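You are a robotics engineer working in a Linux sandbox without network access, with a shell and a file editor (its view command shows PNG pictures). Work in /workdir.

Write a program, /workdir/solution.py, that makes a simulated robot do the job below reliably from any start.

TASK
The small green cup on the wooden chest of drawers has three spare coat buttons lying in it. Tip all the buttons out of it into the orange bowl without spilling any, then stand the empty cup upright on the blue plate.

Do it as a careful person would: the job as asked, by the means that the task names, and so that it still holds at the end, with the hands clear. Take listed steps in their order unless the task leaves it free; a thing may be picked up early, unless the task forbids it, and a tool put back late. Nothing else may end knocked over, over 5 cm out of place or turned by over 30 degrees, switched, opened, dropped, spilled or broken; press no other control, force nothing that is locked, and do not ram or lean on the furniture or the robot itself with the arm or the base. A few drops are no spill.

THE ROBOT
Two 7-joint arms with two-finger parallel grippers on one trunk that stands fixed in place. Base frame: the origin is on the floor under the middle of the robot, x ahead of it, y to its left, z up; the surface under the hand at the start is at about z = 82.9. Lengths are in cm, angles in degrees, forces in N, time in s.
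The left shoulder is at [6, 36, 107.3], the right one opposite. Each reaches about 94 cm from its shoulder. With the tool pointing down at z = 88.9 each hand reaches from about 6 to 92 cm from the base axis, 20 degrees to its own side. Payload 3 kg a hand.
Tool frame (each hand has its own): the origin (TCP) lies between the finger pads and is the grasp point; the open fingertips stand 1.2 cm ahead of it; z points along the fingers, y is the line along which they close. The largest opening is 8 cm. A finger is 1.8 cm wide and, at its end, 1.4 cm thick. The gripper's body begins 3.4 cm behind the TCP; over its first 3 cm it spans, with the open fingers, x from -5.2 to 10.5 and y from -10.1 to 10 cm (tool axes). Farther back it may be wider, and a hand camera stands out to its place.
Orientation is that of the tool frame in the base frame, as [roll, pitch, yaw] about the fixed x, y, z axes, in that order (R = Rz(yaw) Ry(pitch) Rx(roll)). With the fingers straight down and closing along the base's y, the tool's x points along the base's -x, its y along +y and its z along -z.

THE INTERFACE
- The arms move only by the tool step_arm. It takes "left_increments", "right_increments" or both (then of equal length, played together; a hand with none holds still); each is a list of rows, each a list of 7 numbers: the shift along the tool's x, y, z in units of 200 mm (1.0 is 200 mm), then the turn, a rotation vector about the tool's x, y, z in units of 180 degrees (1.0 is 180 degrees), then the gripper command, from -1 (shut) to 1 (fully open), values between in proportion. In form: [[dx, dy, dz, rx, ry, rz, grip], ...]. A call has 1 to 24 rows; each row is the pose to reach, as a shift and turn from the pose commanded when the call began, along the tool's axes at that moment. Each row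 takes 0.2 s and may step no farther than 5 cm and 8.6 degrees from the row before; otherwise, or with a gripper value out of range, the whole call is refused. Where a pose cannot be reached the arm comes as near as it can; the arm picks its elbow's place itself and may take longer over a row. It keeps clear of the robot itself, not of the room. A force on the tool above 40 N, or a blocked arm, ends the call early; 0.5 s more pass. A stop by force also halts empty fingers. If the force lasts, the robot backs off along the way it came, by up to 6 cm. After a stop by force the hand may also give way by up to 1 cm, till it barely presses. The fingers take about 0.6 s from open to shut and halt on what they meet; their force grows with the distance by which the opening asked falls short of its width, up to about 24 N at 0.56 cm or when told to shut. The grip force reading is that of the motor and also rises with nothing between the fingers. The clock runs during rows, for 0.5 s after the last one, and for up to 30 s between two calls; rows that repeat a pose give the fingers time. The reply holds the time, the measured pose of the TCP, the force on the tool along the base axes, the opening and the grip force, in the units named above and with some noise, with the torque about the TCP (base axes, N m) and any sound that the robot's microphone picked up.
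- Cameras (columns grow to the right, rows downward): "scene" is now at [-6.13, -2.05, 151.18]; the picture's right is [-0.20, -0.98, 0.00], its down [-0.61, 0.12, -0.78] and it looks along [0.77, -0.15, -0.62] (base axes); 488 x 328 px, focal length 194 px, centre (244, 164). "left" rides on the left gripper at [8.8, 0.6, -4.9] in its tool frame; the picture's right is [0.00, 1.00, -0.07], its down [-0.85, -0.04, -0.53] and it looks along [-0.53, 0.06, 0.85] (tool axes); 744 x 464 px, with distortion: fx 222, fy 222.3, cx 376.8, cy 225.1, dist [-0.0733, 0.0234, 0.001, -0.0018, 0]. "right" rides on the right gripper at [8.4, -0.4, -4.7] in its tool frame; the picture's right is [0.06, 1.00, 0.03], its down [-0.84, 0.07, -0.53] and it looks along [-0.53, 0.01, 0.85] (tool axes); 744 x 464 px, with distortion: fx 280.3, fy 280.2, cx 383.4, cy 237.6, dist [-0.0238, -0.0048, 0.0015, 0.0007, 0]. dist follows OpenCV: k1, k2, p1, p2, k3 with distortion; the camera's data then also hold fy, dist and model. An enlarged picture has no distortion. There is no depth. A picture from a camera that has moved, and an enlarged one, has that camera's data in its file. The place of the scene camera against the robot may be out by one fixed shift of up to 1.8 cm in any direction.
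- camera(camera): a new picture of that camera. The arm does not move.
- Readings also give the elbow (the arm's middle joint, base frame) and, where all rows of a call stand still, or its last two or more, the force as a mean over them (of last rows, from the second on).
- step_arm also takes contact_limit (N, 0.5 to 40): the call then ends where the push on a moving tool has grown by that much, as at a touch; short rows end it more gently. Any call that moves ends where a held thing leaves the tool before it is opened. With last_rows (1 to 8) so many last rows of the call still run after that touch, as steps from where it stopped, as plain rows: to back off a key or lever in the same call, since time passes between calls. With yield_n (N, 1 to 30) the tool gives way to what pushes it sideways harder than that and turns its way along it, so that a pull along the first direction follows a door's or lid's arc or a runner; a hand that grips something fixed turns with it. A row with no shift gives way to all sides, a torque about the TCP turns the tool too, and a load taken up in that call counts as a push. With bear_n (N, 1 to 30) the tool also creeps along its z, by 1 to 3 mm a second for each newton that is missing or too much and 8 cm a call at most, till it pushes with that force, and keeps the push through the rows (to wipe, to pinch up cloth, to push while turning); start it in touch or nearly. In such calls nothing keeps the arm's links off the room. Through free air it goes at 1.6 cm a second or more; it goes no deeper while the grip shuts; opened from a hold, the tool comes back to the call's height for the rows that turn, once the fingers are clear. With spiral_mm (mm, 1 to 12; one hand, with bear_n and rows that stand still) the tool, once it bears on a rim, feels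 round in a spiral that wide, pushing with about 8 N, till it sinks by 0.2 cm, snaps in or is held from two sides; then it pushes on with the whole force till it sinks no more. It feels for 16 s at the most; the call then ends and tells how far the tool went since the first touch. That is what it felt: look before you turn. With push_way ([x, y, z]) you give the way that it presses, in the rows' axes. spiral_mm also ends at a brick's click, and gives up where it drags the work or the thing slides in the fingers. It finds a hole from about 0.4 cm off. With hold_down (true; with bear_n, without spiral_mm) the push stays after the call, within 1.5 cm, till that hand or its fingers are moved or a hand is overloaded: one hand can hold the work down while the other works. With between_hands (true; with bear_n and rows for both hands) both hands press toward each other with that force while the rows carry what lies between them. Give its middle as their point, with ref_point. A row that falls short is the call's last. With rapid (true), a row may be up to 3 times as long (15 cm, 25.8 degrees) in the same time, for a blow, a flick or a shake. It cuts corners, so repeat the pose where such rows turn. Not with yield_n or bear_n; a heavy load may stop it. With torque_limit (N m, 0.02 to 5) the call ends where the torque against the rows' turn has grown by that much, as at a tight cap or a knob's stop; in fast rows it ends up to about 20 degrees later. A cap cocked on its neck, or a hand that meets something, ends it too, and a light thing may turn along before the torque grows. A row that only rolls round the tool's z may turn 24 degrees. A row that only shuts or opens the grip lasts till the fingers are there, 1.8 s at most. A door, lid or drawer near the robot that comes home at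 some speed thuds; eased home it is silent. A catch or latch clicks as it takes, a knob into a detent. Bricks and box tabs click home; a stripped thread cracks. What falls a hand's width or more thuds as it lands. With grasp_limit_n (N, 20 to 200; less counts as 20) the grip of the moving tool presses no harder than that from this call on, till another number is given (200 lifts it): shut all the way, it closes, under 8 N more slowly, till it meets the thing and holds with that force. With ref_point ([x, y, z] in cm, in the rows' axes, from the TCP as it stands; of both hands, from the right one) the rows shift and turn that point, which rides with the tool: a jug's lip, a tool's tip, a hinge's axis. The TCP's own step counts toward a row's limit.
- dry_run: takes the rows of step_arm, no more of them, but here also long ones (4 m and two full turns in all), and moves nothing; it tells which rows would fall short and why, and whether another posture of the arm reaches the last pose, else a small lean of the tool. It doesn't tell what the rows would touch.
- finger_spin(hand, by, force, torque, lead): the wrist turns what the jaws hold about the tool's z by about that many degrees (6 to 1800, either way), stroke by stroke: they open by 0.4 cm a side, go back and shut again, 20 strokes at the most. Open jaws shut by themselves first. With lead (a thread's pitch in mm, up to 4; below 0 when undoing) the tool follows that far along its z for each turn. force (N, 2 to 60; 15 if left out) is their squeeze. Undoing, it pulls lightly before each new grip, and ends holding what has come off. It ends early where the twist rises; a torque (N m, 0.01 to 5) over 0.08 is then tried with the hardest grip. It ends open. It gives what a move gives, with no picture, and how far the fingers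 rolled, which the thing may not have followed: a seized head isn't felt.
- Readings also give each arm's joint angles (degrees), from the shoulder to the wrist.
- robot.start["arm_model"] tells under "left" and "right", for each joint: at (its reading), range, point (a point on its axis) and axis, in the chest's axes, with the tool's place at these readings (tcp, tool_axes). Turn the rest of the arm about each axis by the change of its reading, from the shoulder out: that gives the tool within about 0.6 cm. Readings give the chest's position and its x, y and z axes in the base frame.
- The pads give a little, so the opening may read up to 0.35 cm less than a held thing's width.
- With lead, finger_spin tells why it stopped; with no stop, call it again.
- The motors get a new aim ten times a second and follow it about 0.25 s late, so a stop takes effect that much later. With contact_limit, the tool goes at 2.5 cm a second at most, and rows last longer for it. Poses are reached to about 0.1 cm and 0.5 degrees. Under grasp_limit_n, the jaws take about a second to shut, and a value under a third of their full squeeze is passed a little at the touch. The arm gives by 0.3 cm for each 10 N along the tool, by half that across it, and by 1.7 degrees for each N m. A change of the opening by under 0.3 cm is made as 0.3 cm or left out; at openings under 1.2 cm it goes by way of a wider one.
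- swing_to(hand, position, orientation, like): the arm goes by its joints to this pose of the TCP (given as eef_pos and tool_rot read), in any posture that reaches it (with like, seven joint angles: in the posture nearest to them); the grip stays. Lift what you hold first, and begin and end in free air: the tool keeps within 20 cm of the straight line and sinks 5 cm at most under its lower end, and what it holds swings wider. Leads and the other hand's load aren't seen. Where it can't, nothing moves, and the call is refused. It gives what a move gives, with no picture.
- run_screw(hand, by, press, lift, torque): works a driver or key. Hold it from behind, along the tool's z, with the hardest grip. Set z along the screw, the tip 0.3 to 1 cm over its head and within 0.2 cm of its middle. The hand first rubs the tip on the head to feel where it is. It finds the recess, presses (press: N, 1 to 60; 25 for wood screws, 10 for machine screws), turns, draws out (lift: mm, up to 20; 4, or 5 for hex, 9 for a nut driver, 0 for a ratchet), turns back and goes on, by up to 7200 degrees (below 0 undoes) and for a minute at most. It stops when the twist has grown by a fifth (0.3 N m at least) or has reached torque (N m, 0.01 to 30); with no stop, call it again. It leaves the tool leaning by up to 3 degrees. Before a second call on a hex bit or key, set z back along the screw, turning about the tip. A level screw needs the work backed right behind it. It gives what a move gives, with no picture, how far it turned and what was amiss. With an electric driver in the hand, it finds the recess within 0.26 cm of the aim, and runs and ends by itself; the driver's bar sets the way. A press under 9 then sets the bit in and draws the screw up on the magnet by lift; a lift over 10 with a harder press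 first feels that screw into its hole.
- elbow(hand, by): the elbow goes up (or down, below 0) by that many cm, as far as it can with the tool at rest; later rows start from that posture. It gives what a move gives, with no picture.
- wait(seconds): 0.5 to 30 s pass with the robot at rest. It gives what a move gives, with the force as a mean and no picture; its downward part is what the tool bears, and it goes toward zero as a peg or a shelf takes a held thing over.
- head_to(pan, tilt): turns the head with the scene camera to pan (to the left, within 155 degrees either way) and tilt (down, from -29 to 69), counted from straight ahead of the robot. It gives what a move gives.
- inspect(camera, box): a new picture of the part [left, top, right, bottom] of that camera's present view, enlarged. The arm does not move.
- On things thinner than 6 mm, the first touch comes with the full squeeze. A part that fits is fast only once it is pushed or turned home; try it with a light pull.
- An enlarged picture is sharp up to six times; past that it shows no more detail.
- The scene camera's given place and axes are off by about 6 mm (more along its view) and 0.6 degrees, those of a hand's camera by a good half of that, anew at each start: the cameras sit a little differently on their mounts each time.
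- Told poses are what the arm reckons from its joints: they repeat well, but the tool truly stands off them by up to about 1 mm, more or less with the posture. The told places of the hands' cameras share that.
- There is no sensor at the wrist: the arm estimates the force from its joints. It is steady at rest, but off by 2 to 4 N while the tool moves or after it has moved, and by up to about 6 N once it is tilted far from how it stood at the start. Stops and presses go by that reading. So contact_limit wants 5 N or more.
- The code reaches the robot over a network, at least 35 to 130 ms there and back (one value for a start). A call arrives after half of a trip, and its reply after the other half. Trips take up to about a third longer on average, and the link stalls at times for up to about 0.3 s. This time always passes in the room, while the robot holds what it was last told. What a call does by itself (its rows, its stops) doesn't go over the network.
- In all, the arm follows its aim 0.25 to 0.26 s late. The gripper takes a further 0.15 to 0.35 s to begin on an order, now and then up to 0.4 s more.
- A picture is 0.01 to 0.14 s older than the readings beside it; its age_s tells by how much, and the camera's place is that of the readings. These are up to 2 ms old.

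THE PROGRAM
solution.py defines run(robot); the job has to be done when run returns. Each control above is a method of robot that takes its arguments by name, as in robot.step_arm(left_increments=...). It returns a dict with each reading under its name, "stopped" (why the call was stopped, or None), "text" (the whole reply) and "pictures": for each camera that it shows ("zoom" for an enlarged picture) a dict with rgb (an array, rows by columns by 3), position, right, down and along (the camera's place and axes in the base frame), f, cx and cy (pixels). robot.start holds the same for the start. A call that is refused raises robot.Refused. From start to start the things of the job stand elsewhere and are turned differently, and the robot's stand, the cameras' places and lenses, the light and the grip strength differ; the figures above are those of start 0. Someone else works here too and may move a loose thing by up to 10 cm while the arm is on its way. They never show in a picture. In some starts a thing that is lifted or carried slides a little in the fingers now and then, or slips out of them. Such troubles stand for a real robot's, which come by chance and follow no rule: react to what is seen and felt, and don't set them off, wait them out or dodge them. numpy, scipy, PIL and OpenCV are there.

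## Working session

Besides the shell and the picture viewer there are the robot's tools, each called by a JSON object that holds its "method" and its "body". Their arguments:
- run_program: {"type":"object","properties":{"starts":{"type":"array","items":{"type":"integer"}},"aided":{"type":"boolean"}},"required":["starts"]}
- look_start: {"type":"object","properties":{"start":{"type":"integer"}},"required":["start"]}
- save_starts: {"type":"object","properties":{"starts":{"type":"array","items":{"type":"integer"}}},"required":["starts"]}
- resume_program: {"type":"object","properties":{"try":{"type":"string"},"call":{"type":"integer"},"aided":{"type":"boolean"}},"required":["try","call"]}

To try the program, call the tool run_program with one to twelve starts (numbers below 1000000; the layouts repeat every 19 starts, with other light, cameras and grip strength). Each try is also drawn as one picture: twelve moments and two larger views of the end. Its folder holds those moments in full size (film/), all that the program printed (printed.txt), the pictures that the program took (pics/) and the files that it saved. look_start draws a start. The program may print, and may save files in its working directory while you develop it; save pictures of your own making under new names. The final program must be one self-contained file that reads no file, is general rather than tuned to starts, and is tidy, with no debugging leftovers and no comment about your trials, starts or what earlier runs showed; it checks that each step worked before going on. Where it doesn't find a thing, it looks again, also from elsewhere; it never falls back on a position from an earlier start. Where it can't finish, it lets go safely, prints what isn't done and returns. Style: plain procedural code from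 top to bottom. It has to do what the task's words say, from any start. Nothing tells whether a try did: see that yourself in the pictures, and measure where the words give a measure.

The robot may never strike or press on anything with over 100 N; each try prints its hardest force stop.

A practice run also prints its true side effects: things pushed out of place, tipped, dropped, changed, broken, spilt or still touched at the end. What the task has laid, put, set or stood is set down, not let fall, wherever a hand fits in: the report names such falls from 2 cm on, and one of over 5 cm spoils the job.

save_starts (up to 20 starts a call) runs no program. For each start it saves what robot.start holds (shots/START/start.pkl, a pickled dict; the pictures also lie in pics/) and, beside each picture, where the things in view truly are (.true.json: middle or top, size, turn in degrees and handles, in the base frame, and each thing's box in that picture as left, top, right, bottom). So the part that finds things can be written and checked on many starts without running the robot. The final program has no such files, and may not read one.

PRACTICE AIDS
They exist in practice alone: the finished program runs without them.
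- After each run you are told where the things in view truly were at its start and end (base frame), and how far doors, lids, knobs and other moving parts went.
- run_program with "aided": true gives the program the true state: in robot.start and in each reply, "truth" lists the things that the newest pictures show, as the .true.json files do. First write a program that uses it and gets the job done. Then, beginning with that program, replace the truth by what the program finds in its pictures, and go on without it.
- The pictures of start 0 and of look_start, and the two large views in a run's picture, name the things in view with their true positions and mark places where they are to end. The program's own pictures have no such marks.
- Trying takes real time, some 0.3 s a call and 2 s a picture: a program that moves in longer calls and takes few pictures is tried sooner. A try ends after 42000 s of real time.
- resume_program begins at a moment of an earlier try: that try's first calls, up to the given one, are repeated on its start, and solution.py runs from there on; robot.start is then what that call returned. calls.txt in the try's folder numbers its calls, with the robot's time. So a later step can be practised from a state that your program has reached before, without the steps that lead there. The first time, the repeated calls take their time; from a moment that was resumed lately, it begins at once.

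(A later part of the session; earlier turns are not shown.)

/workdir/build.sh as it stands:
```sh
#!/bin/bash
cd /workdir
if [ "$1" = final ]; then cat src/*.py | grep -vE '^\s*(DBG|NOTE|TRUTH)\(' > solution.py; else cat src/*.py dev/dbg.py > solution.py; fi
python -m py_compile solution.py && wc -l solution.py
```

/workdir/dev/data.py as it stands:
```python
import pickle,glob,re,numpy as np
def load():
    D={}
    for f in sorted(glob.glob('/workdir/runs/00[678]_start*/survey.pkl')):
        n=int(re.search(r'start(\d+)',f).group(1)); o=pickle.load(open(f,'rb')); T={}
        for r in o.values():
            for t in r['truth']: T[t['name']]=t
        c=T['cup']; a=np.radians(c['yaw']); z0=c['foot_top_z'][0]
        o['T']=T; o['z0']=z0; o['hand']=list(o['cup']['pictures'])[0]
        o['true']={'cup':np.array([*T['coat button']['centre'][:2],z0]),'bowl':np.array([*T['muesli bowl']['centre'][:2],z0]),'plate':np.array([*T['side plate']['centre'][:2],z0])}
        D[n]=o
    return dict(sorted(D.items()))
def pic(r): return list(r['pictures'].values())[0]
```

```bash
cd /workdir && cat src/3_plan.py
```

```text
# ---------------------------------------------------------------- planning

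def cup_balls(scale):
    """Balls round the cup in its own frame; the last seven are the handle."""
    body = [(*(point + z * UP), 0.8) for z in (0.7, 3.25, 5.8) for point in circle(2.4, 10)]
    handle = [(x, 0, 3.7 + z, 0.55) for x, z in zip((4.2, 5.3, 6.1, 6.45, 6.1, 5.3, 4.2),
                                                   (1.65, 1.55, 0.9, 0, -0.9, -1.55, -1.65))]
    return scale * np.array(body + handle)


def hold_for(job, hand, yaw, lean):
    """The pads on either side of the cup's axis, as deep as palm and camera allow; yaw counts from the handle."""
    radius, height = job["scale"] * np.array(ROUGH_SIZE["cup"])
    slant, rotation, balls = np.radians(np.abs(lean)), leaning(yaw, lean), job[hand]["balls"]
    depth = np.minimum(3.0, (3.55 - radius * np.sin(slant)) / np.cos(slant))
    lowest = (rotation[..., 2, :] @ (balls[:, :3] - 0.5 * UP).T - balls[:, 3]).min(axis=-1)
    return np.maximum(height - depth, 1.0 - lowest)[..., None] * UP - 0.5 * rotation[..., 2], rotation


def handle_cost(job, hand, holds):
    """The cost of the hand's coming close to the cup's handle in these holds."""
    balls, handle = job[hand]["balls"], cup_balls(job["scale"])[-7:]
    middles = holds[0][:, None] + balls[:, :3] @ holds[1].transpose(0, 2, 1)
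    gaps = norm(middles[:, :, None] - handle[:, :3], axis=-1) - balls[:, 3:] - handle[:, 3]
    return shortfall(gaps.min(axis=(1, 2)), 0.7, 1.5)


def distance_to_things(job, points, columns):
    """Distance to the mapped things, the wall, the dishes and more columns (foot, radius, from, to)."""
    room = job["room"]
    local = np.moveaxis((points - room["origin"]) @ room["axes"], -1, 0)
    distance = ndimage.map_coordinates(room["distance"], local, order=1, mode="nearest")
    distance = np.minimum(distance, 78.5 - local[0])
    columns = columns + [(job["bowl"], 7.1, -9, 6.1), (job["plate"], 9.6, -9, 2.2)]
    if room["lamp"] is not None:
        columns += [(room["lamp"], 7, 0, 40), (room["lamp"], 16.5, 38, 70)]
    for foot, radius, low, high in columns:
        aside = np.hypot(points[..., 0] - foot[0], points[..., 1] - foot[1]) - radius
        beyond = abs(local[2] - (low + high) / 2) - (high - low) / 2
        outside = np.hypot(np.maximum(aside, 0), np.maximum(beyond, 0))
        distance = np.minimum(distance, outside + np.minimum(np.maximum(aside, beyond), 0))
    return distance


def shortfall(value, least, ample):
    """0 where a margin is ample, rising to 4 at the least that will do, and 100 or more below that."""
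    lack = np.maximum(ample - value, 0) / (ample - least)
    return np.where(lack > 1, 100 * lack, 4 * lack ** 2)


def strain(job, hand, poses, hold=None, standing_cup=False):
    """How awkward tool poses are for the arm and how near to things; 100 or more where they won't do."""
    arm = job[hand]
    stance = posture(arm, poses)
    joints = stance["joints"]
    play = np.minimum(joints - arm["range"][:, 0], arm["range"][:, 1] - joints).min(axis=-1)
    cost = shortfall(stance["slack"], 1.0, 2.5) + shortfall(play, 6, 22) + shortfall(joints[..., 5], 12, 28)
    able = cost < 100
    balls = arm["balls"]
    if hold is not None:
        cup = cup_balls(job["scale"])
        balls = np.r_[balls, np.c_[(cup[:, :3] - hold[0]) @ hold[1], cup[:, 3]]]
    back, aside, thick = np.array([(0, 0, 6.8), (0, 8, 6.8), (8, 8.5, 6), (16, 5, 6.5), (25, 0, 8)]).T
    wrist, fore, bulge = (stance[k][able][:, None] for k in ("wrist", "fore", "bulge"))
    middles = np.concatenate([poses[0][able][:, None] + balls[:, :3] @ poses[1][able].transpose(0, 2, 1),
                              wrist - back[:, None] * fore + aside[:, None] * bulge], axis=1)
    radii = np.r_[balls[:, 3], thick]
    columns = [(rest_pose(job, OTHER[hand])[0] - [8, 0, 0], 17, 32, 75)]
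    if standing_cup:
        rim = job["cup"][2] - job["top"] + 6.5
        columns += [(job["cup"], 3.2, -9, rim), (job["cup"] + 5.3 * heading(job["handle"]), 1.7, -9, rim)]
    gaps = np.minimum(distance_to_things(job, middles, columns) - radii,
                      2.5 * (middles[..., 2] - job["top"] - radii))
    cost[able] += shortfall(gaps.min(axis=1), 0.6, 2.5)
    return np.where(able, cost, 1000 + cost)


def rest_pose(job, hand):
    """Out of the other arm's way and off the wall, with the camera on the dishes."""
    place, room = np.array([46.0, -40.0 * INWARD[hand], job["top"] + 40]), job["room"]
    place -= max(dot(place - room["origin"], room["axes"][:, 0]) - 56, 0) * room["axes"][:, 0]
    return place, leaning(yaw_of((job["bowl"] + job["plate"]) / 2 - place), 15.0)


def joint_travel(job, hand, poses, origin):
    return abs(posture(job[hand], poses)["joints"] - posture(job[hand], origin)["joints"]).sum(axis=-1)


def find_route(job, hand, start, goal, hold=None):
    """(cost, paths) up, across and down. A held cup stays low and, where it can, upright."""
    arm, best = job[hand], (np.inf, None)
    hump = np.sin(np.linspace(0, np.pi, 40))[:, None]
    for level in job["top"] + np.array([0, 11, 14, 17, 21, 26, 33, 40]):
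        a, b = (raised(end, max(level - end[0][2], 0)) for end in (start, goal))
        crossings = [(0.0, pose_at(arm, np.linspace(posture(arm, a)["joints"], posture(arm, b)["joints"], 40)))]
        for long_way, bend in zip(*combinations((0, 1), (0, -8, 8, -16))):
            places, rotations = line(a, b, 40, long_way)
            places = places + bend * hump * job["room"]["axes"][:, 0]
            crossings.append((1.5 * long_way + 0.04 * abs(bend), (places, rotations)))
        rise, fall = line(start, a), line(b, goal)
        paths = [[rise, crossing, fall] for _, crossing in crossings]
        poses = tuple(np.array([np.concatenate([leg[k] for leg in path]) for path in paths]) for k in (0, 1))
        costs = strain(job, hand, poses, hold, standing_cup=hold is None)
        leaving = np.minimum.accumulate(np.diff(costs, axis=1, prepend=np.inf) <= 1e-6, axis=1)
        leaving[:, -1] = False
        costs = np.where(leaving, 0, costs).max(axis=1) + [extra for extra, _ in crossings]
        climb = poses[0][..., 2].max(axis=1) - max(start[0][2], goal[0][2])
        costs += 0.01 * climb
        if hold is not None:
            costs += 0.2 * climb + 0.03 * climb ** 2
            tilts = tilt_of(poses, hold)
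            costs += shortfall(np.maximum(tilts[:, 0], tilts[:, -1]) - tilts.max(axis=1), -25, 0)
        if costs.min() < best[0]:
            best = (costs.min(), paths[costs.argmin()])
    return best


def choose(job, hand, start, goals, costs, hold=None):
    """Of the cheapest goals, the best one with its route: (cost, index, paths)."""
    best = (np.inf, None, None)
    costs = costs + 0.004 * joint_travel(job, hand, goals, start)
    for index in np.argsort(costs)[:8]:
        if costs[index] > min(best[0] - 0.7, 100):
            break
        cost, paths = find_route(job, hand, start, part(goals, index), hold)
        if cost + costs[index] < min(best[0], 100):
            best = (cost + costs[index], index, paths)
    return best


def viewpoints(job, hand, target, height, hold):
    """Tool poses that look down on the target, and their costs. A held cup hides half of the picture."""
    arm, best_pitch = job[hand], -32 if hold is None else -6
    yaw, lean, back = combinations(YAWS, best_pitch + np.array([0, -10, 10]), np.arange(0, 31, 2.5))
    rotations = leaning(yaw, lean)
    offsets = height * UP + back[:, None] * unit((arm["shoulder"] - target) * FLAT)
    poses = target + offsets - rotations @ arm["lens"][0], rotations
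    pitch = np.degrees(np.arctan2(dot(-offsets, rotations[..., 0]), dot(-offsets, rotations[..., 2])))
    return poses, 0.3 * back + 0.02 * (pitch - best_pitch) ** 2 + strain(job, hand, poses, hold)


def tilt_of(poses, hold):
    return np.degrees(np.arccos(np.clip(poses[1][..., 2, :] @ hold[1][2], -1, 1)))


def pour_options(job, hand, hold, final_tilt):
    """(costs, paths) that turn the cup from upright to final_tilt with its lip low over the bowl."""
    radius, height = job["scale"] * np.array(ROUGH_SIZE["cup"])
    mouth, axis = (height * UP - hold[0]) @ hold[1], hold[1][2]
    homeward = unit((job[hand]["shoulder"] - job["bowl"]) * FLAT)

    def over_bowl(rotations, offset, early_offset):
        """The buttons fly on a little, so the lip stays 2 cm short of the bowl's middle."""
        up = rotations @ axis
        tilt = np.degrees(np.arccos(np.clip(up[..., 2:], -1, 1)))
        beyond = radius * unit(up[..., 2:] * up - UP) + 2 * unit(up * FLAT)
        aim = (rotations @ mouth + np.minimum(tilt / 80, 1) * beyond) * FLAT
        return job["bowl"] - aim + offset + np.clip((100 - tilt) / 60, 0, 1) * early_offset

    short, yaw, roll, rise = combinations((0, 1, 2, 3), np.arange(0, 360, 7.5), (-12, 0, 12), (7, 7.7, 8.4, 9.3, 10.5))
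    ends = leaning(yaw, POUR_LEAN - final_tilt) @ turned(roll)
    offsets = np.outer(short, homeward) + np.outer(ROUGH_SIZE["bowl"][1] + rise, UP)
    extra = short ** 2 + 1.5 * (rise - 7) + 0.03 * abs(roll)
    costs = extra + strain(job, hand, (over_bowl(ends, offsets, 0), ends), hold)
    best_of_yaw = costs.reshape(-1, 15).argmin(axis=1) + np.arange(0, len(costs), 15)
    likely = [row[np.argsort(costs[row])[:14]] for row in best_of_yaw.reshape(4, -1)]
    end, first_yaw, pull, lift = combinations(np.ravel(likely), YAWS, (0, 7), (0, 2))
    early_offsets = np.outer(pull, homeward) + np.outer(lift, UP)
    firsts = leaning(first_yaw, POUR_LEAN)
    turns = Rotation.from_matrix(ends[end] @ firsts.transpose(0, 2, 1)).as_rotvec()
    extra = extra[end] + 0.05 * pull + 0.3 * lift + 0.5 * norm(turns, axis=1)
    chosen = np.arange(len(end))
    for shares, keep in (([0.45], 700), ([0, 0.3, 0.6, 0.8], 160), (np.linspace(0, 1, 25), 40)):
        steps = turns[chosen, None] * np.array(shares)[:, None]
        rotations = Rotation.from_rotvec(steps.reshape(-1, 3)).as_matrix().reshape(len(chosen), -1, 3, 3)
        rotations = rotations @ firsts[chosen, None]
        paths = over_bowl(rotations, offsets[end[chosen], None], early_offsets[chosen, None]), rotations
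        costs = extra[chosen] + strain(job, hand, paths, hold).max(axis=1)
        order = np.argsort(costs)[:keep]
        chosen = chosen[order]
    return costs[order], part(paths, order)


def choose_pour(job, hand, hold, start, final_tilt):
    """(cost, path of the tipping, paths to where it begins)."""
    costs, paths = pour_options(job, hand, hold, final_tilt)
    cost, index, route = choose(job, hand, start, part(paths, np.s_[:, 0]), costs, hold)
    return cost, None if index is None else part(paths, index), route


def plate_stands(job):
    """Poses of the cup in the plate's well, and their costs."""
    shifts = np.r_[[np.zeros(3)], circle(1.0, 6)]
    index, yaw = combinations(np.arange(len(shifts)), YAWS)
    return (job["plate"] + shifts[index] + PLATE_FLOOR * UP, turned(yaw)), 1.5 * norm(shifts[index], axis=1)


def free_stands(job, taker=None, leans=LEANS, next_pose=None):
    """Poses of the cup on free spots of the top, and what it costs the taker to go on from each."""
    spots = job["room"]["spots"]
    spots = spots[distance_to_things(job, spots, []) > 6]
    index, yaw = combinations(np.arange(len(spots)), YAWS)
    stands = spots[index], turned(yaw)
    crowding = shortfall(distance_to_things(job, stands[0] + 6 * heading(yaw) + 2 * UP, []), 2, 4)
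    if taker is None:
        return stands, crowding
    options = []
    for lean in leans:
        grasps = compose(stands, hold_for(job, taker, 0.0, np.array(lean)))
        costs = strain(job, taker, grasps) + 0.006 * joint_travel(job, taker, grasps, next_pose)
        handle = handle_cost(job, taker, hold_for(job, taker, YAWS, np.full(len(YAWS), lean)))
        options += [np.roll(costs.reshape(len(spots), -1), -k, axis=1).ravel() + handle[k]
                    for k in range(len(YAWS))]
    return stands, crowding + np.min(options, axis=0)


def choose_stand(job, hand, hold, start, stands, costs):
    """Where to set the held cup down: (cost, the cup's pose there, paths to just above it)."""
    usable = np.argsort(costs)[:1500]
    stands, costs = part(stands, usable), costs[usable]
    goals = compose(stands, hold)
    costs = costs + strain(job, hand, goals) + 0.02 * norm(goals[0] - start[0], axis=1)
    cost, index, paths = choose(job, hand, start, raised(goals, 4), costs, hold)
    return cost, None if index is None else part(stands, index), paths


def handover_stands(job):
    """Free spots, with the cost of doing the rest of the job from each with the better hand."""
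    stands, costs = free_stands(job)
    options = [costs + 1000]
    for hand in INWARD:
        for lean in (0, 35, 45) if job["poured"] else (POUR_LEAN,):
            hold = hold_for(job, hand, 0.0, np.array(lean))
            cost, pose = plate_cost(job, hand, hold)
            if not job["poured"]:
                pours, paths = pour_options(job, hand, hold, TILTS[0])
                cost, pose = pours[0] + min(cost, 2 * EXTRA_PICK), part(paths, (0, 0))
            if cost < 100:
                options.append(cost + free_stands(job, hand, (lean,), pose)[1])
    return stands, np.min(options, axis=0) + EXTRA_PICK * (1 + job["handovers"])


def plate_cost(job, hand, hold):
    """The least strain with which this hold stands the cup on the plate, and the tool's pose then."""
    stands, costs = plate_stands(job)
    poses = compose(stands, hold)
    costs = costs + strain(job, hand, poses)
    return costs.min(), part(poses, costs.argmin())


def plan_pick(job):
    """How to take the cup: (hand, hold, whether that grasp serves for the next step of the job)."""
    yaw, lean = combinations(np.arange(0, 360, 7.5), LEANS)
    handover = handover_stands(job)
    best = (100, None)
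    for hand in INWARD:
        holds = hold_for(job, hand, yaw, lean)
        grasps = compose((job["cup"], turned(job["handle"])), holds)
        costs = handle_cost(job, hand, holds) + 1.5 * np.maximum(
            strain(job, hand, grasps), strain(job, hand, raised(grasps, HOVER)))
        order = np.argsort(costs + 0.001 * joint_travel(job, hand, grasps, rest_pose(job, hand)))
        sectors = np.c_[lean, yaw // np.where(lean == POUR_LEAN, 45, 180)]
        for i in order[np.sort(np.unique(sectors[order], axis=0, return_index=True)[1])]:
            hold, start, plans = part(holds, i), raised(part(grasps, i), LIFT), [best]
            if costs[i] > best[0] - 1.5:
                break
            if job["poured"]:
                cost = choose_stand(job, hand, hold, start, *plate_stands(job))[0]
                plans.append((costs[i] + cost, (hand, hold, True)))
            elif lean[i] == POUR_LEAN:
                cost = choose_pour(job, hand, hold, start, TILTS[0])[0]
                cost += min(plate_cost(job, hand, hold)[0], 2 * EXTRA_PICK)
                plans.append((costs[i] + cost, (hand, hold, True)))
            if costs[i] + handover[1].min() < min(plan[0] for plan in plans) - 1.5:
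                cost = choose_stand(job, hand, hold, start, *handover)[0]
                plans.append((costs[i] + cost, (hand, hold, False)))
            best = min(plans, key=lambda plan: plan[0])
    if best[1] is None:
        raise RuntimeError("no clear way to take the cup and go on with it")
    DBG("plan", best[1][0], "yaw", yaw_of(best[1][1][1][:, 1]) - 90, "lean", np.degrees(np.arcsin(-best[1][1][1][2, 0])), "direct", best[1][2], "cost", best[0])
    return best[1]
```

```bash
cd /workdir && cat src/4_run.py && cat dev/dbg.py && ls dev && ls
```

```text
# ---------------------------------------------------------------- moving

def now(job, hand):
    return tool_pose(job["readings"], hand)


def hold_of(job, hand):
    return job["hold"] if job["holder"] == hand else None


def take_readings(job, reply):
    """Keep a move's reply, make sure that a held cup is still there, and tell why the move was stopped."""
    job["readings"], hand = reply, job["holder"]
    NOTE(job)
    if hand and abs(reply[hand + "_width"] - 2 * job["scale"] * ROUGH_SIZE["cup"][0]) > 0.8:
        job["holder"] = None
        raise RuntimeError("the cup is not between the fingers")
    return reply["stopped"]


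def glide(job, hand, goal, step, **options):
    """A short straight move in rows of that many cm; returns why it was stopped, or None."""
    place, rotation = now(job, hand)
    count = int(np.clip(norm(goal[0] - place) / step, 3, 23)) + 1
    places, rotations = part(line((place, rotation), goal, count + 1), np.s_[1:])
    rows = np.c_[(places - place) @ rotation / 20, Rotation.from_matrix(rotation.T @ rotations).as_rotvec() / np.pi,
                 np.full(count, SHUT if job["holder"] == hand else OPEN)]
    return take_readings(job, job["robot"].step_arm(**{hand + "_increments": rows.tolist()}, **options))


def set_fingers(job, hand, holder):
    job["holder"] = holder
    glide(job, hand, now(job, hand), 1.0)


def swing(job, hand, joints):
    place, rotation = pose_at(job[hand], joints)
    angles = Rotation.from_matrix(rotation).as_euler("xyz", degrees=True)
    stopped = take_readings(job, job["robot"].swing_to(hand=hand, position=place.tolist(),
                                                       orientation=angles.tolist(), like=joints.tolist()))
    if stopped or norm(now(job, hand)[0] - place) > 1.5:
        raise RuntimeError(stopped or "the arm fell short of its aim")


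def one_swing_will_do(arm, joints):
    """Whether turning all joints evenly from the first posture to the last keeps the hand on the path."""
    chord = joints[-1] - joints[0]
    shares = np.clip((joints - joints[0]) @ chord / max(chord @ chord, 1e-9), 0, 1)
    path, swung = pose_at(arm, joints), pose_at(arm, joints[0] + shares[:, None] * chord)
    errors = norm(swung[0] - path[0], axis=1) + 7 * norm(swung[1] - path[1], axis=(1, 2))
    return errors.max() < 1.0 and abs(chord).max() < 100


def follow(job, hand, paths):
    """Follow the paths in as few swings as will do, so that the arm keeps the planned posture."""
    joints = np.concatenate([posture(job[hand], path)["joints"] for path in paths])
    while len(joints) > 1:
        count = next(n for n in range(len(joints), 1, -1) if n == 2 or one_swing_will_do(job[hand], joints[:n]))
        joints = joints[count - 1:]
        swing(job, hand, joints[0])


def go_to(job, hand, goal):
    cost, paths = find_route(job, hand, now(job, hand), goal, hold_of(job, hand))
    if cost >= 100:
        raise RuntimeError("there is no clear way for the arm")
    follow(job, hand, paths)


def park(job, hand):
    if norm(now(job, hand)[0] - rest_pose(job, hand)[0]) > 4:
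        go_to(job, hand, rest_pose(job, hand))


def look_from_above(job, hand, name, height):
    park(job, OTHER[hand])
    hold = hold_of(job, hand)
    paths = choose(job, hand, now(job, hand), *viewpoints(job, hand, job[name], height, hold), hold)[2]
    if paths is not None:
        follow(job, hand, paths)
    return take(job, hand)


# ---------------------------------------------------------------- looking the job over

def stands_on_plate(job):
    return norm((job["cup"] - job["plate"])[:2]) < 3.0


def find_things(job):
    """Rough places of cup, bowl and plate; while one is missing, the head and hands look from elsewhere."""
    for pan in (None, 0, -35, 35):
        if pan is not None:
            take_readings(job, job["robot"].head_to(pan=pan, tilt=40))
            for hand, side in INWARD.items():
                place = spin(UP, pan / 3, np.array([42.0, -24.0 * side, 0.0])) + (job["top"] + 44) * UP
                swing(job, hand, posture(job[hand], (place, leaning(pan, 0.0)))["joints"])
        pictures = [take(job, camera) for camera in ("left", "right", "scene")]
        found = {name: locate(pictures, name, np.array([70.0, 0.0, job["top"]]), 90) for name in ROUGH_SIZE}
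        missing = [name for name, place in found.items() if place is None]
        if not missing:
            job.update(found)
            job["cup"][2] += PLATE_FLOOR * stands_on_plate(job)
            return pictures
        DBG("MISSING", missing)
    raise RuntimeError("not found: " + ", ".join(missing))


def measure_cup(job, pictures, tolerance):
    """Refine the cup's place and handle with more pictures, and with them the height of the top."""
    sightings = [(picture, *find_cup(picture, job["cup"], 13)) for picture in pictures]
    DBG("  cup sightings", [(round(m, 2), round(norm(f - job["cup"]), 2)) for _, m, f, _ in sightings])
    views = [(picture, slopes) for picture, share, foot, slopes in sightings
             if share > 0.4 and norm(foot - job["cup"]) < tolerance]
    if not views:
        raise RuntimeError("the cup is no longer where it was")
    job["cup views"] += views
    foot, job["scale"] = fit_cup(job["cup views"], job["cup"])
    job["top"] += foot[2] - job["cup"][2]
    job["bowl"][2] = job["plate"][2] = job["top"]
    job["cup"], job["handle"] = foot, find_handle([picture for picture, _ in job["cup views"]], foot)


def survey(job):
    """Find the three things, look at each from above and map the top."""
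    job["views"], job["cup views"] = [], []
    *pictures, scene = find_things(job)
    measure_cup(job, pictures, 4.0)
    map_room(job, pictures)
    for name in ("plate", "bowl", "cup"):
        picture = look_from_above(job, "left" if job[name][1] > 0 else "right", name, 42)
        if name == "cup":
            measure_cup(job, [enlarge(job, picture, job["cup"] + 3 * UP, 10)], 2.5)
        else:
            share, place = find_dish(picture, name, job[name], 14)
            if share < 0.5 or norm(place - job[name]) > 4.0:
                raise RuntimeError(f"the {name} is no longer where it was")
            job[name] = place
        map_room(job, [picture])
    job["scene error"] = np.median([sight(scene, name, job[name], 6)[1] - job[name] for name in ROUGH_SIZE], axis=0)
    TRUTH(job, "survey")


def seems_moved(job, hand, name):
    """Look past the working arm: does wood show where the dish should be, or the dish elsewhere?"""
    radius, height = ROUGH_SIZE[name]
    for camera, foot in ((OTHER[hand], job[name]), ("scene", job[name] + job["scene error"])):
        picture = take(job, camera)
        bare = shows(picture, picture["red"] > 0.2, foot + circle(radius - 2) + height * UP).mean()
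        share, place = find_dish(picture, name, foot, 14)
        DBG("  recheck", name, camera, bare, share, norm(place - foot))
        if bare > 0.13 or (share > 0.65 and norm(place - foot) > 3):
            return True
    return False


def find_again(job, hand, name):
    """Find a dish anew while the cup is in the hand; True if it has indeed been moved."""
    pictures = [look_from_above(job, hand, name, 34), take(job, OTHER[hand]), take(job, "scene")]
    before, place = job[name], locate(pictures, name, job[name], 15)
    if place is None:
        raise RuntimeError(f"the {name} is not in view")
    job[name] = place
    DBG("FOUND AGAIN", name, place - before)
    return norm(place - before) > 1.5


def slide_of_cup(job, hand):
    """Look at the cup in the fingers and bring the hold up to date; returns how far it has slid in all."""
    cup = compose(now(job, hand), inverse(job["first hold"]))
    shift = held_cup_shift(take(job, hand), cup, job["held rings"], np.array([0.25, 0.25, 1.0]))
    job["hold"] = raised(job["first hold"], max(-shift[2], 0))
    DBG("  slide", shift)
    TRUTH(job, "held")
    return -shift[2]


# ---------------------------------------------------------------- handling the cup

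def pick_up(job, hand, hold):
    park(job, OTHER[hand])
    go_to(job, hand, raised(compose((job["cup"], turned(job["handle"])), hold), HOVER))
    measure_cup(job, [take(job, hand)], 1.8)
    map_room(job, [])
    TRUTH(job, "hover")
    cup = job["cup"], turned(job["handle"])
    grasp = compose(cup, hold)
    glide(job, hand, raised(grasp, 4.8), 1.0)
    glide(job, hand, grasp, 0.35, contact_limit=8)
    if norm(now(job, hand)[0] - grasp[0]) > 0.8:
        raise RuntimeError("the hand touched something on its way down to the cup")
    job["hold"] = job["first hold"] = hold
    set_fingers(job, hand, holder=hand)
    rings = cup_rings(job["scale"])
    job["held rings"] = rings + held_cup_shift(take(job, hand), compose(now(job, hand), inverse(hold)), rings, 0.4)
    glide(job, hand, raised(now(job, hand), LIFT), 0.5)
    if slide_of_cup(job, hand) > 0.6:
        raise RuntimeError("the cup has slid in the fingers")


def bring_over_bowl(job, hand, final_tilt):
    """Carry the cup to where the tipping begins; returns the path of the tipping."""
    unsure = True
    for _ in range(4):
        _, path, route = choose_pour(job, hand, job["hold"], now(job, hand), final_tilt)
        if route is None:
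            break
        DBG("  pour cost", _)
        follow(job, hand, route)
        if slide_of_cup(job, hand) > 1.0:
            raise RuntimeError("the cup has slid in the fingers")
        if not (unsure and seems_moved(job, hand, "bowl")):
            return path
        unsure = find_again(job, hand, "bowl")
    return None


def pour(job, hand):
    """Tip the cup step by step and count what has arrived; if a button is missing, tip it farther."""
    for final_tilt in TILTS:
        path = bring_over_bowl(job, hand, final_tilt)
        if path is None:
            break
        tilts = tilt_of(path, job["hold"])
        follow(job, hand, [part(path, tilts < 97)])
        for joints in posture(job[hand], part(path, tilts >= 97))["joints"]:
            swing(job, hand, joints)
            DBG("  tilt", tilt_of(now(job, hand), job["hold"]), job["readings"]["text"].count("thud"))
        take_readings(job, job["robot"].wait(seconds=1.0))
        job["poured"] = True
        follow(job, hand, [part(part(path, tilts > 45), np.s_[::-1])])
        picture = enlarge(job, look_from_above(job, hand, "bowl", 25), job["bowl"] + UP, 6)
        job["buttons"] = count_buttons(picture, job["bowl"])
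        DBG("  buttons", job["buttons"])
        if job["buttons"] >= BUTTONS:
            break


def bring_to_stand(job, hand, stands, costs):
    _, stand, route = choose_stand(job, hand, job["hold"], now(job, hand), stands, costs)
    if route is not None:
        DBG("  stand cost", _, stand[0])
        follow(job, hand, route)
    return route is not None


def bring_over_plate(job, hand):
    unsure = True
    for _ in range(4):
        if not bring_to_stand(job, hand, *plate_stands(job)):
            break
        if not (unsure and seems_moved(job, hand, "plate")):
            return True
        unsure = find_again(job, hand, "plate")
    return False


def height_of_cup(job, hand):
    return compose(now(job, hand), inverse(job["hold"]))[0][2] - job["top"]


def set_down(job, hand):
    """Lower the cup until it is felt to stand, then open the fingers."""
    slide_of_cup(job, hand)
    landing = raised(now(job, hand), -height_of_cup(job, hand))
    if height_of_cup(job, hand) > 2.5:
        glide(job, hand, raised(landing, 2.2), 0.5, contact_limit=10)
    touched = glide(job, hand, raised(landing, -1.8), 0.2, contact_limit=6)
    DBG("  touch", bool(touched), height_of_cup(job, hand))
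    if not touched:
        raise RuntimeError("the cup found no support")
    set_fingers(job, hand, holder=None)


def handle_cup(job):
    """Take the cup once and do as much of the job as that grasp allows."""
    hand, hold, direct = plan_pick(job)
    pick_up(job, hand, hold)
    if direct and not job["poured"]:
        pour(job, hand)
    if not (direct and job["poured"] and bring_over_plate(job, hand)):
        if not bring_to_stand(job, hand, *handover_stands(job)):
            raise RuntimeError("there is no spot from which to go on with the cup")
        job["handovers"] += 1
    set_down(job, hand)


def withdraw(job):
    """Put the cup down if it is still held, and draw both hands back."""
    hand = job["holder"]
    if hand:
        if height_of_cup(job, hand) > LIFT + 0.3:
            bring_to_stand(job, hand, *free_stands(job))
        set_down(job, hand)
    for hand in INWARD:
        if job["readings"][hand + "_width"] < 7:
            set_fingers(job, hand, holder=None)
        if now(job, hand)[0][2] < job["top"] + 13:
            glide(job, hand, raised(now(job, hand), HOVER + 1), 1.2)
        if job["room"]:
            park(job, hand)


def attempt(step, job):
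    try:
        step(job)
    except (RuntimeError, job["robot"].Refused) as trouble:
        print("Trouble:", trouble)
        return False
    return True


def run(robot):
    job = {"robot": robot, "readings": robot.start, "top": ROUGH_TOP, "room": None,
           "holder": None, "poured": False, "buttons": 0, "handovers": 0}
    job.update({hand: read_arm(robot.start, hand) for hand in INWARD})
    for _ in range(ROUNDS):
        surveyed = attempt(survey, job)
        done = surveyed and job["poured"] and stands_on_plate(job)
        if surveyed and not done:
            attempt(handle_cup, job)
        attempt(withdraw, job)
        if done or job["holder"]:
            break
    print("Done" if done else "Not done", job["buttons"])


import time as _t, pickle as _p
np.set_printoptions(precision=2,suppress=True,linewidth=200,legacy='1.25')
_LOG=[]; _PICS=[]; _T={}; _JOB={}
def DBG(*a):
    s=' '.join(str(round(float(x),2) if isinstance(x,(float,np.floating)) else x) for x in a)
    if _JOB: _LOG.append(s)
    else: print(s)
def NOTE(job):
    hand=__import__('sys')._getframe(2).f_locals.get('hand','right')
    r=job['readings']; t=r['text']; heard=[l for l in t.splitlines() if 'heard' in l]
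    q=np.array(r[hand+'_joint angles']); m=posture(job[hand],now(job,hand))['joints']
    DBG('      t',r['time'],hand[0],np.array(r[hand+'_eef_pos']),'w',r[hand+'_width'],r[hand+'_grasp_force'],'F',np.array(r[hand+'_wrist_force']),'q',q.round().astype(int),'dq',abs(q-m).max().round(),r['stopped'] or '',*heard)
def TRUTH(job,what):
    if not _T: DBG('  est',what,*[job[k] for k in ROUGH_SIZE],job['handle'],job['scale']); return
    c=_T['cup']
    if what=='held':
        foot,ax=compose(now(job,job['holder']),inverse(job['hold']))
        DBG('  err held',foot+ax@[1.95,0,3.25]-c['centre'],'hold',job['hold'][0],'lean',np.degrees(np.arctan2(-job['hold'][1][2,0],-job['hold'][1][2,2]))); return
    cup=np.array([*(np.array(c['centre'])-1.95*heading(np.array(c['yaw'])))[:2],c['foot_top_z'][0]])
    DBG('  err',what,'cup',job['cup']-cup,(job['handle']-c['yaw']+180)%360-180,job['scale'],'bowl',(job['bowl']-_T['muesli bowl']['centre'])[:2],'plate',(job['plate']-_T['side plate']['centre'])[:2])
class _Robot:
    def __init__(s,r): s.r=r
    def __getattr__(s,k):
        v=getattr(s.r,k)
        if k not in('camera','inspect'): return v
        def f(**kw):
            import sys
            r=v(**kw); fr=sys._getframe(1); names=[]
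            while fr and len(names)<5: names.append(fr.f_code.co_name); fr=fr.f_back
            job=sys._getframe(1).f_locals.get('job')
            for t in r.get('truth') or []: _T[t['name']]=t
            p=dict(list(r['pictures'].values())[0]); p['rgb']=cv2.imencode('.png',p['rgb'])[1]
            _PICS.append(dict(kind=k,camera=kw['camera'],stack=names,pic=p,truth=r.get('truth'),readings={a:b for a,b in job['readings'].items() if a not in('pictures','truth','arm_model')},job=__import__('copy').deepcopy({a:b for a,b in job.items() if a in('cup','bowl','plate','top','handle','scale','hold','holder','poured','scene error')})))
            DBG('      pic',len(_PICS)-1,k,kw['camera'],[n for n in names[1:] if n[0]!='<'][:2])
            return r
        return f
if 'run' in globals():
    _run=run; _print=print
    def print(*a):
        _print(*a)
        if _JOB: DBG(*a)
    def run(robot):
        _JOB['on']=1
        try: _run(_Robot(robot))
        finally:
            open('log.txt','w').write('\n'.join(_LOG)+'\n'); _p.dump(dict(start=robot.start,pics=_PICS),open('pics.pkl','wb'))
data.py
dbg.py
ed.py
head.py
kin.py
lib.py
load.py
map.py
mont.py
plan_test.py
pt.sh
see.py
show.py
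t1.py
t10.py
t11.py
t12.py
t13.py
t2.py
t3.py
t4.py
t5.py
t6.py
t7.py
t8.py
t9.py
v1.py
__pycache__
build.sh
dev
pics
runs
shots
solution.py
src
start0
```

```bash
cd /workdir && ./build.sh && cat dev/ed.py dev/load.py dev/show.py
```

```text
1157 solution.py
def sub(f,a,b):
    f='/workdir/src/'+{1:'1_head.py',2:'2_see.py',3:'3_plan.py',4:'4_run.py'}[f] if isinstance(f,int) else f
    s=open(f).read(); assert s.count(a)==1,(f,a,s.count(a)); open(f,'w').write(s.replace(a,b))
def cut(f,a,b,new):
    f='/workdir/src/'+{1:'1_head.py',2:'2_see.py',3:'3_plan.py',4:'4_run.py'}[f]
    s=open(f).read(); i=s.index(a); j=s.index(b,i) if b else len(s); open(f,'w').write(s[:i]+new+s[j:])
import sys,time,os
from data import *
from mont import mont
exec(''.join(open('/workdir/src/'+f).read() for f in sorted(os.listdir('/workdir/src')) if f.endswith('.py'))+open('/workdir/dev/dbg.py').read())

def run_pics(name):
    d=pickle.load(open(f'/workdir/runs/{name}/pics.pkl','rb'))
    for e in d['pics']: e['pic']['rgb']=cv2.imdecode(e['pic']['rgb'],1); e['pic']['camera']=e['camera']
    return d

import glob
def all_runs(*pre):
    for p in pre:
        for f in sorted(glob.glob(f'/workdir/runs/{p}_start*')):
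            if os.path.exists(f+'/pics.pkl'): yield os.path.basename(f), run_pics(os.path.basename(f))
def true_cup(e):
    c=[t for t in e['truth'] if t['name']=='cup']
    if not c or c[0]['tilt']>3: return None,None
    c=c[0]; return np.array([*(np.array(c['centre'])-1.95*heading(np.array(c['yaw'])))[:2],(sum(c['foot_top_z'])+c['centre'][2])/3-3.25]),c['yaw']
def dev_pic(d,k):
    e=d['pics'][k]
    return developed(e['pic'],developed(d['pics'][k-1]['pic'])['white'] if e['kind']=='inspect' else None)
def crop(p,c,r,n=240):
    u=project(p,c); h=int(r*p['f']/norm(c-p['position'])); im=cv2.copyMakeBorder(p['rgb'],600,600,600,600,0); u=u.astype(int)+600
    return cv2.resize(im[u[1]-h:u[1]+h,u[0]-h:u[0]+h],(n,n))
from load import *
ims=[];L=[];C={}
for a in sys.argv[2:]:
    r,ks=a.split(':'); d=run_pics(r)
    for k in ks.split(','): ims.append(d['pics'][int(k)]['pic']['rgb']); L.append(r+' '+k)
c=int(sys.argv[1]); w=min(744,1488//c); mont(ims,c,w,w*464//744,labels=L)
```

{"method": "run_program", "body": {"starts": [0,1,2,3,5,11], "aided": true}}

```text
start 0: the program ran to its end; ended at 127 s after 93 calls; force stops 0; side effects: none; picture: runs/014_start0/film.png
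truly, at the start (base frame, cm): cup middle [75.7, 4.4, 86.2], turned -82.0 degrees; muesli bowl middle [88.8, -9.0, 86.0], turned -175.0 degrees; side plate middle [65.9, -26.2, 84.0], turned -33.0 degrees; hall table lamp middle [85.2, -55.0, 115.4], turned -149.0 degrees; hand cream bottle middle [70.3, 21.8, 88.2], turned 121.0 degrees; earphone case middle [66.1, 30.7, 84.0], turned 153.0 degrees
truly, at the end (base frame, cm): cup middle [68.2, -26.7, 86.7], turned -5.0 degrees; muesli bowl middle [88.8, -9.0, 86.0], turned -175.0 degrees; side plate middle [65.9, -26.2, 84.0], turned -33.0 degrees; earphone case middle [66.1, 30.7, 84.0], turned 153.0 degrees
truly, parts that move: top left pine drawer slides from 0 (shut) to 314 (open) mm: 0 at the start, 0 to 0 on the way, 0 at the end; top right pine drawer slides from 0 (shut) to 314 (open) mm: 0 at the start, 0 to 0 on the way, 0 at the end
Done 3

start 1: the program ran to its end; ended at 102 s after 78 calls; force stops 0; side effects: none; picture: runs/014_start1/film.png
truly, at the start (base frame, cm): cup middle [65.6, 16.3, 86.7], turned -23.0 degrees; muesli bowl middle [65.1, -1.2, 86.5], turned 5.0 degrees; coat button middle [63.9, 17.0, 85.3], turned -43.0 degrees; side plate middle [86.7, -25.1, 84.6], turned -102.0 degrees; hand cream bottle middle [72.0, 31.3, 88.7], turned 162.0 degrees; earphone case middle [62.2, 35.5, 84.5], turned 180.0 degrees; cordless phone middle [95.6, 22.5, 97.4], turned -89.0 degrees; travel adapter middle [87.0, 32.3, 84.6], turned -177.0 degrees
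truly, at the end (base frame, cm): cup middle [87.8, -27.1, 87.2], turned -75.0 degrees; muesli bowl middle [65.1, -1.2, 86.5], turned 5.0 degrees; coat button middle [66.3, -2.6, 84.3], turned 17.0 degrees; coat button middle [65.2, 1.2, 84.3], turned 11.0 degrees; side plate middle [86.7, -25.1, 84.6], turned -102.0 degrees; earphone case middle [62.2, 35.5, 84.5], turned 180.0 degrees
truly, parts that move: top left pine drawer slides from 0 (shut) to 314 (open) mm: -0 at the start, -0 to -0 on the way, -0 at the end; top right pine drawer slides from 0 (shut) to 314 (open) mm: 0 at the start, 0 to 0 on the way, 0 at the end
Done 3

start 2: the program ran to its end; ended at 93 s after 72 calls; force stops 0; side effects: none; picture: runs/014_start2/film.png
truly, at the start (base frame, cm): cup middle [71.9, -29.1, 85.2], turned 140.0 degrees; muesli bowl middle [73.8, -53.2, 85.0], turned -46.0 degrees; side plate middle [53.0, -67.0, 83.1], turned -107.0 degrees
truly, at the end (base frame, cm): cup middle [52.8, -66.2, 85.7], turned 89.0 degrees; muesli bowl middle [73.8, -53.2, 85.0], turned -46.0 degrees; coat button middle [73.2, -55.5, 82.8], turned 37.0 degrees; coat button middle [75.9, -53.0, 82.8], turned 167.0 degrees; coat button middle [71.5, -53.4, 82.8], turned 11.0 degrees; side plate middle [53.0, -67.0, 83.1], turned -107.0 degrees
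truly, parts that move: top left pine drawer slides from 0 (shut) to 314 (open) mm: 0 at the start, 0 to 0 on the way, 0 at the end; top right pine drawer slides from 0 (shut) to 314 (open) mm: 0 at the start, 0 to 0 on the way, 0 at the end
Done 3

start 3: the program ran to its end; ended at 247 s after 179 calls; force stops 0; side effects: none; picture: runs/014_start3/film.png
truly, at the start (base frame, cm): cup middle [82.3, 13.4, 84.8], turned 86.0 degrees; muesli bowl middle [80.7, -1.6, 84.6], turned -98.0 degrees; coat button middle [82.2, 11.5, 83.4], turned 66.0 degrees; side plate middle [86.2, -23.1, 82.7], turned -15.0 degrees; hand cream bottle middle [74.6, 34.4, 86.2], turned -160.0 degrees; earphone case middle [66.0, 36.1, 82.5], turned 175.0 degrees; cordless phone middle [100.3, 24.5, 95.3], turned -89.0 degrees
truly, at the end (base frame, cm): cup middle [88.0, -22.1, 85.3], turned 14.0 degrees; muesli bowl middle [80.7, -1.6, 84.6], turned -98.0 degrees; side plate middle [86.2, -23.1, 82.7], turned -15.0 degrees; earphone case middle [66.0, 36.1, 82.5], turned 175.0 degrees
truly, parts that move: top left pine drawer slides from 0 (shut) to 314 (open) mm: 0 at the start, 0 to 0 on the way, 0 at the end; top right pine drawer slides from 0 (shut) to 314 (open) mm: 47.6 at the start, 47.6 to 47.6 on the way, 47.6 at the end
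Trouble: the cup is not between the fingers
Trouble: the cup is no longer where it was
Done 3

start 5: the program ran to its end; ended at 121 s after 92 calls; force stops 0; side effects: none; picture: runs/014_start5/film.png
truly, at the start (base frame, cm): cup middle [68.3, 13.2, 85.3], turned -3.0 degrees; muesli bowl middle [54.2, -5.1, 85.1], turned 130.0 degrees; coat button middle [66.4, 13.3, 83.9], turned -23.0 degrees; side plate middle [87.2, -12.0, 83.1], turned -126.0 degrees; cordless phone middle [65.7, 25.7, 95.7], turned -46.0 degrees; hand cream bottle middle [42.9, 7.8, 86.7], turned -126.0 degrees; phone charger middle [66.3, 26.2, 90.0], turned -46.0 degrees; phone charger plug middle [80.7, 20.7, 92.5], turned -46.0 degrees; travel adapter middle [56.6, 34.2, 83.1], turned -173.0 degrees; earphone case middle [33.2, 13.6, 83.0], turned 164.0 degrees; phone charger cord middle [77.3, 20.8, 84.2]
truly, at the end (base frame, cm): cup middle [87.2, -14.9, 85.8], turned -74.0 degrees; muesli bowl middle [54.2, -5.1, 85.1], turned 130.0 degrees; coat button middle [54.1, -7.3, 82.9], turned -15.0 degrees; coat button middle [53.7, -4.6, 82.9], turned -64.0 degrees; coat button middle [56.2, -4.0, 82.9], turned -149.0 degrees; side plate middle [87.2, -12.0, 83.1], turned -126.0 degrees; cordless phone middle [65.7, 25.7, 95.7], turned -46.0 degrees; earphone case middle [33.2, 13.6, 83.0], turned 164.0 degrees; hand cream bottle middle [42.9, 7.8, 86.7], turned -126.0 degrees; travel adapter middle [56.6, 34.2, 83.1], turned -173.0 degrees
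truly, parts that move: top left pine drawer slides from 0 (shut) to 314 (open) mm: 44.2 at the start, 44.2 to 44.2 on the way, 44.2 at the end; top right pine drawer slides from 0 (shut) to 314 (open) mm: 0 at the start, 0 to 0 on the way, 0 at the end
Done 3

start 11: the program ran to its end; ended at 118 s after 88 calls; force stops 0; side effects: none; picture: runs/014_start11/film.png
truly, at the start (base frame, cm): cup middle [69.0, 14.8, 85.4], turned 79.0 degrees; muesli bowl middle [92.7, -3.9, 85.2], turned -40.0 degrees; coat button middle [68.6, 13.0, 84.0], turned 59.0 degrees; side plate middle [70.6, -30.3, 83.3], turned -45.0 degrees; hand cream bottle middle [71.3, 25.0, 87.4], turned -133.0 degrees
truly, at the end (base frame, cm): cup middle [70.7, -29.4, 85.9], turned 104.0 degrees; muesli bowl middle [92.7, -3.9, 85.2], turned -40.0 degrees; side plate middle [70.6, -30.3, 83.3], turned -45.0 degrees
truly, parts that move: top left pine drawer slides from 0 (shut) to 314 (open) mm: 0 at the start, 0 to 0 on the way, 0 at the end; top right pine drawer slides from 0 (shut) to 314 (open) mm: 0 at the start, 0 to 0 on the way, 0 at the end
Done 3
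```

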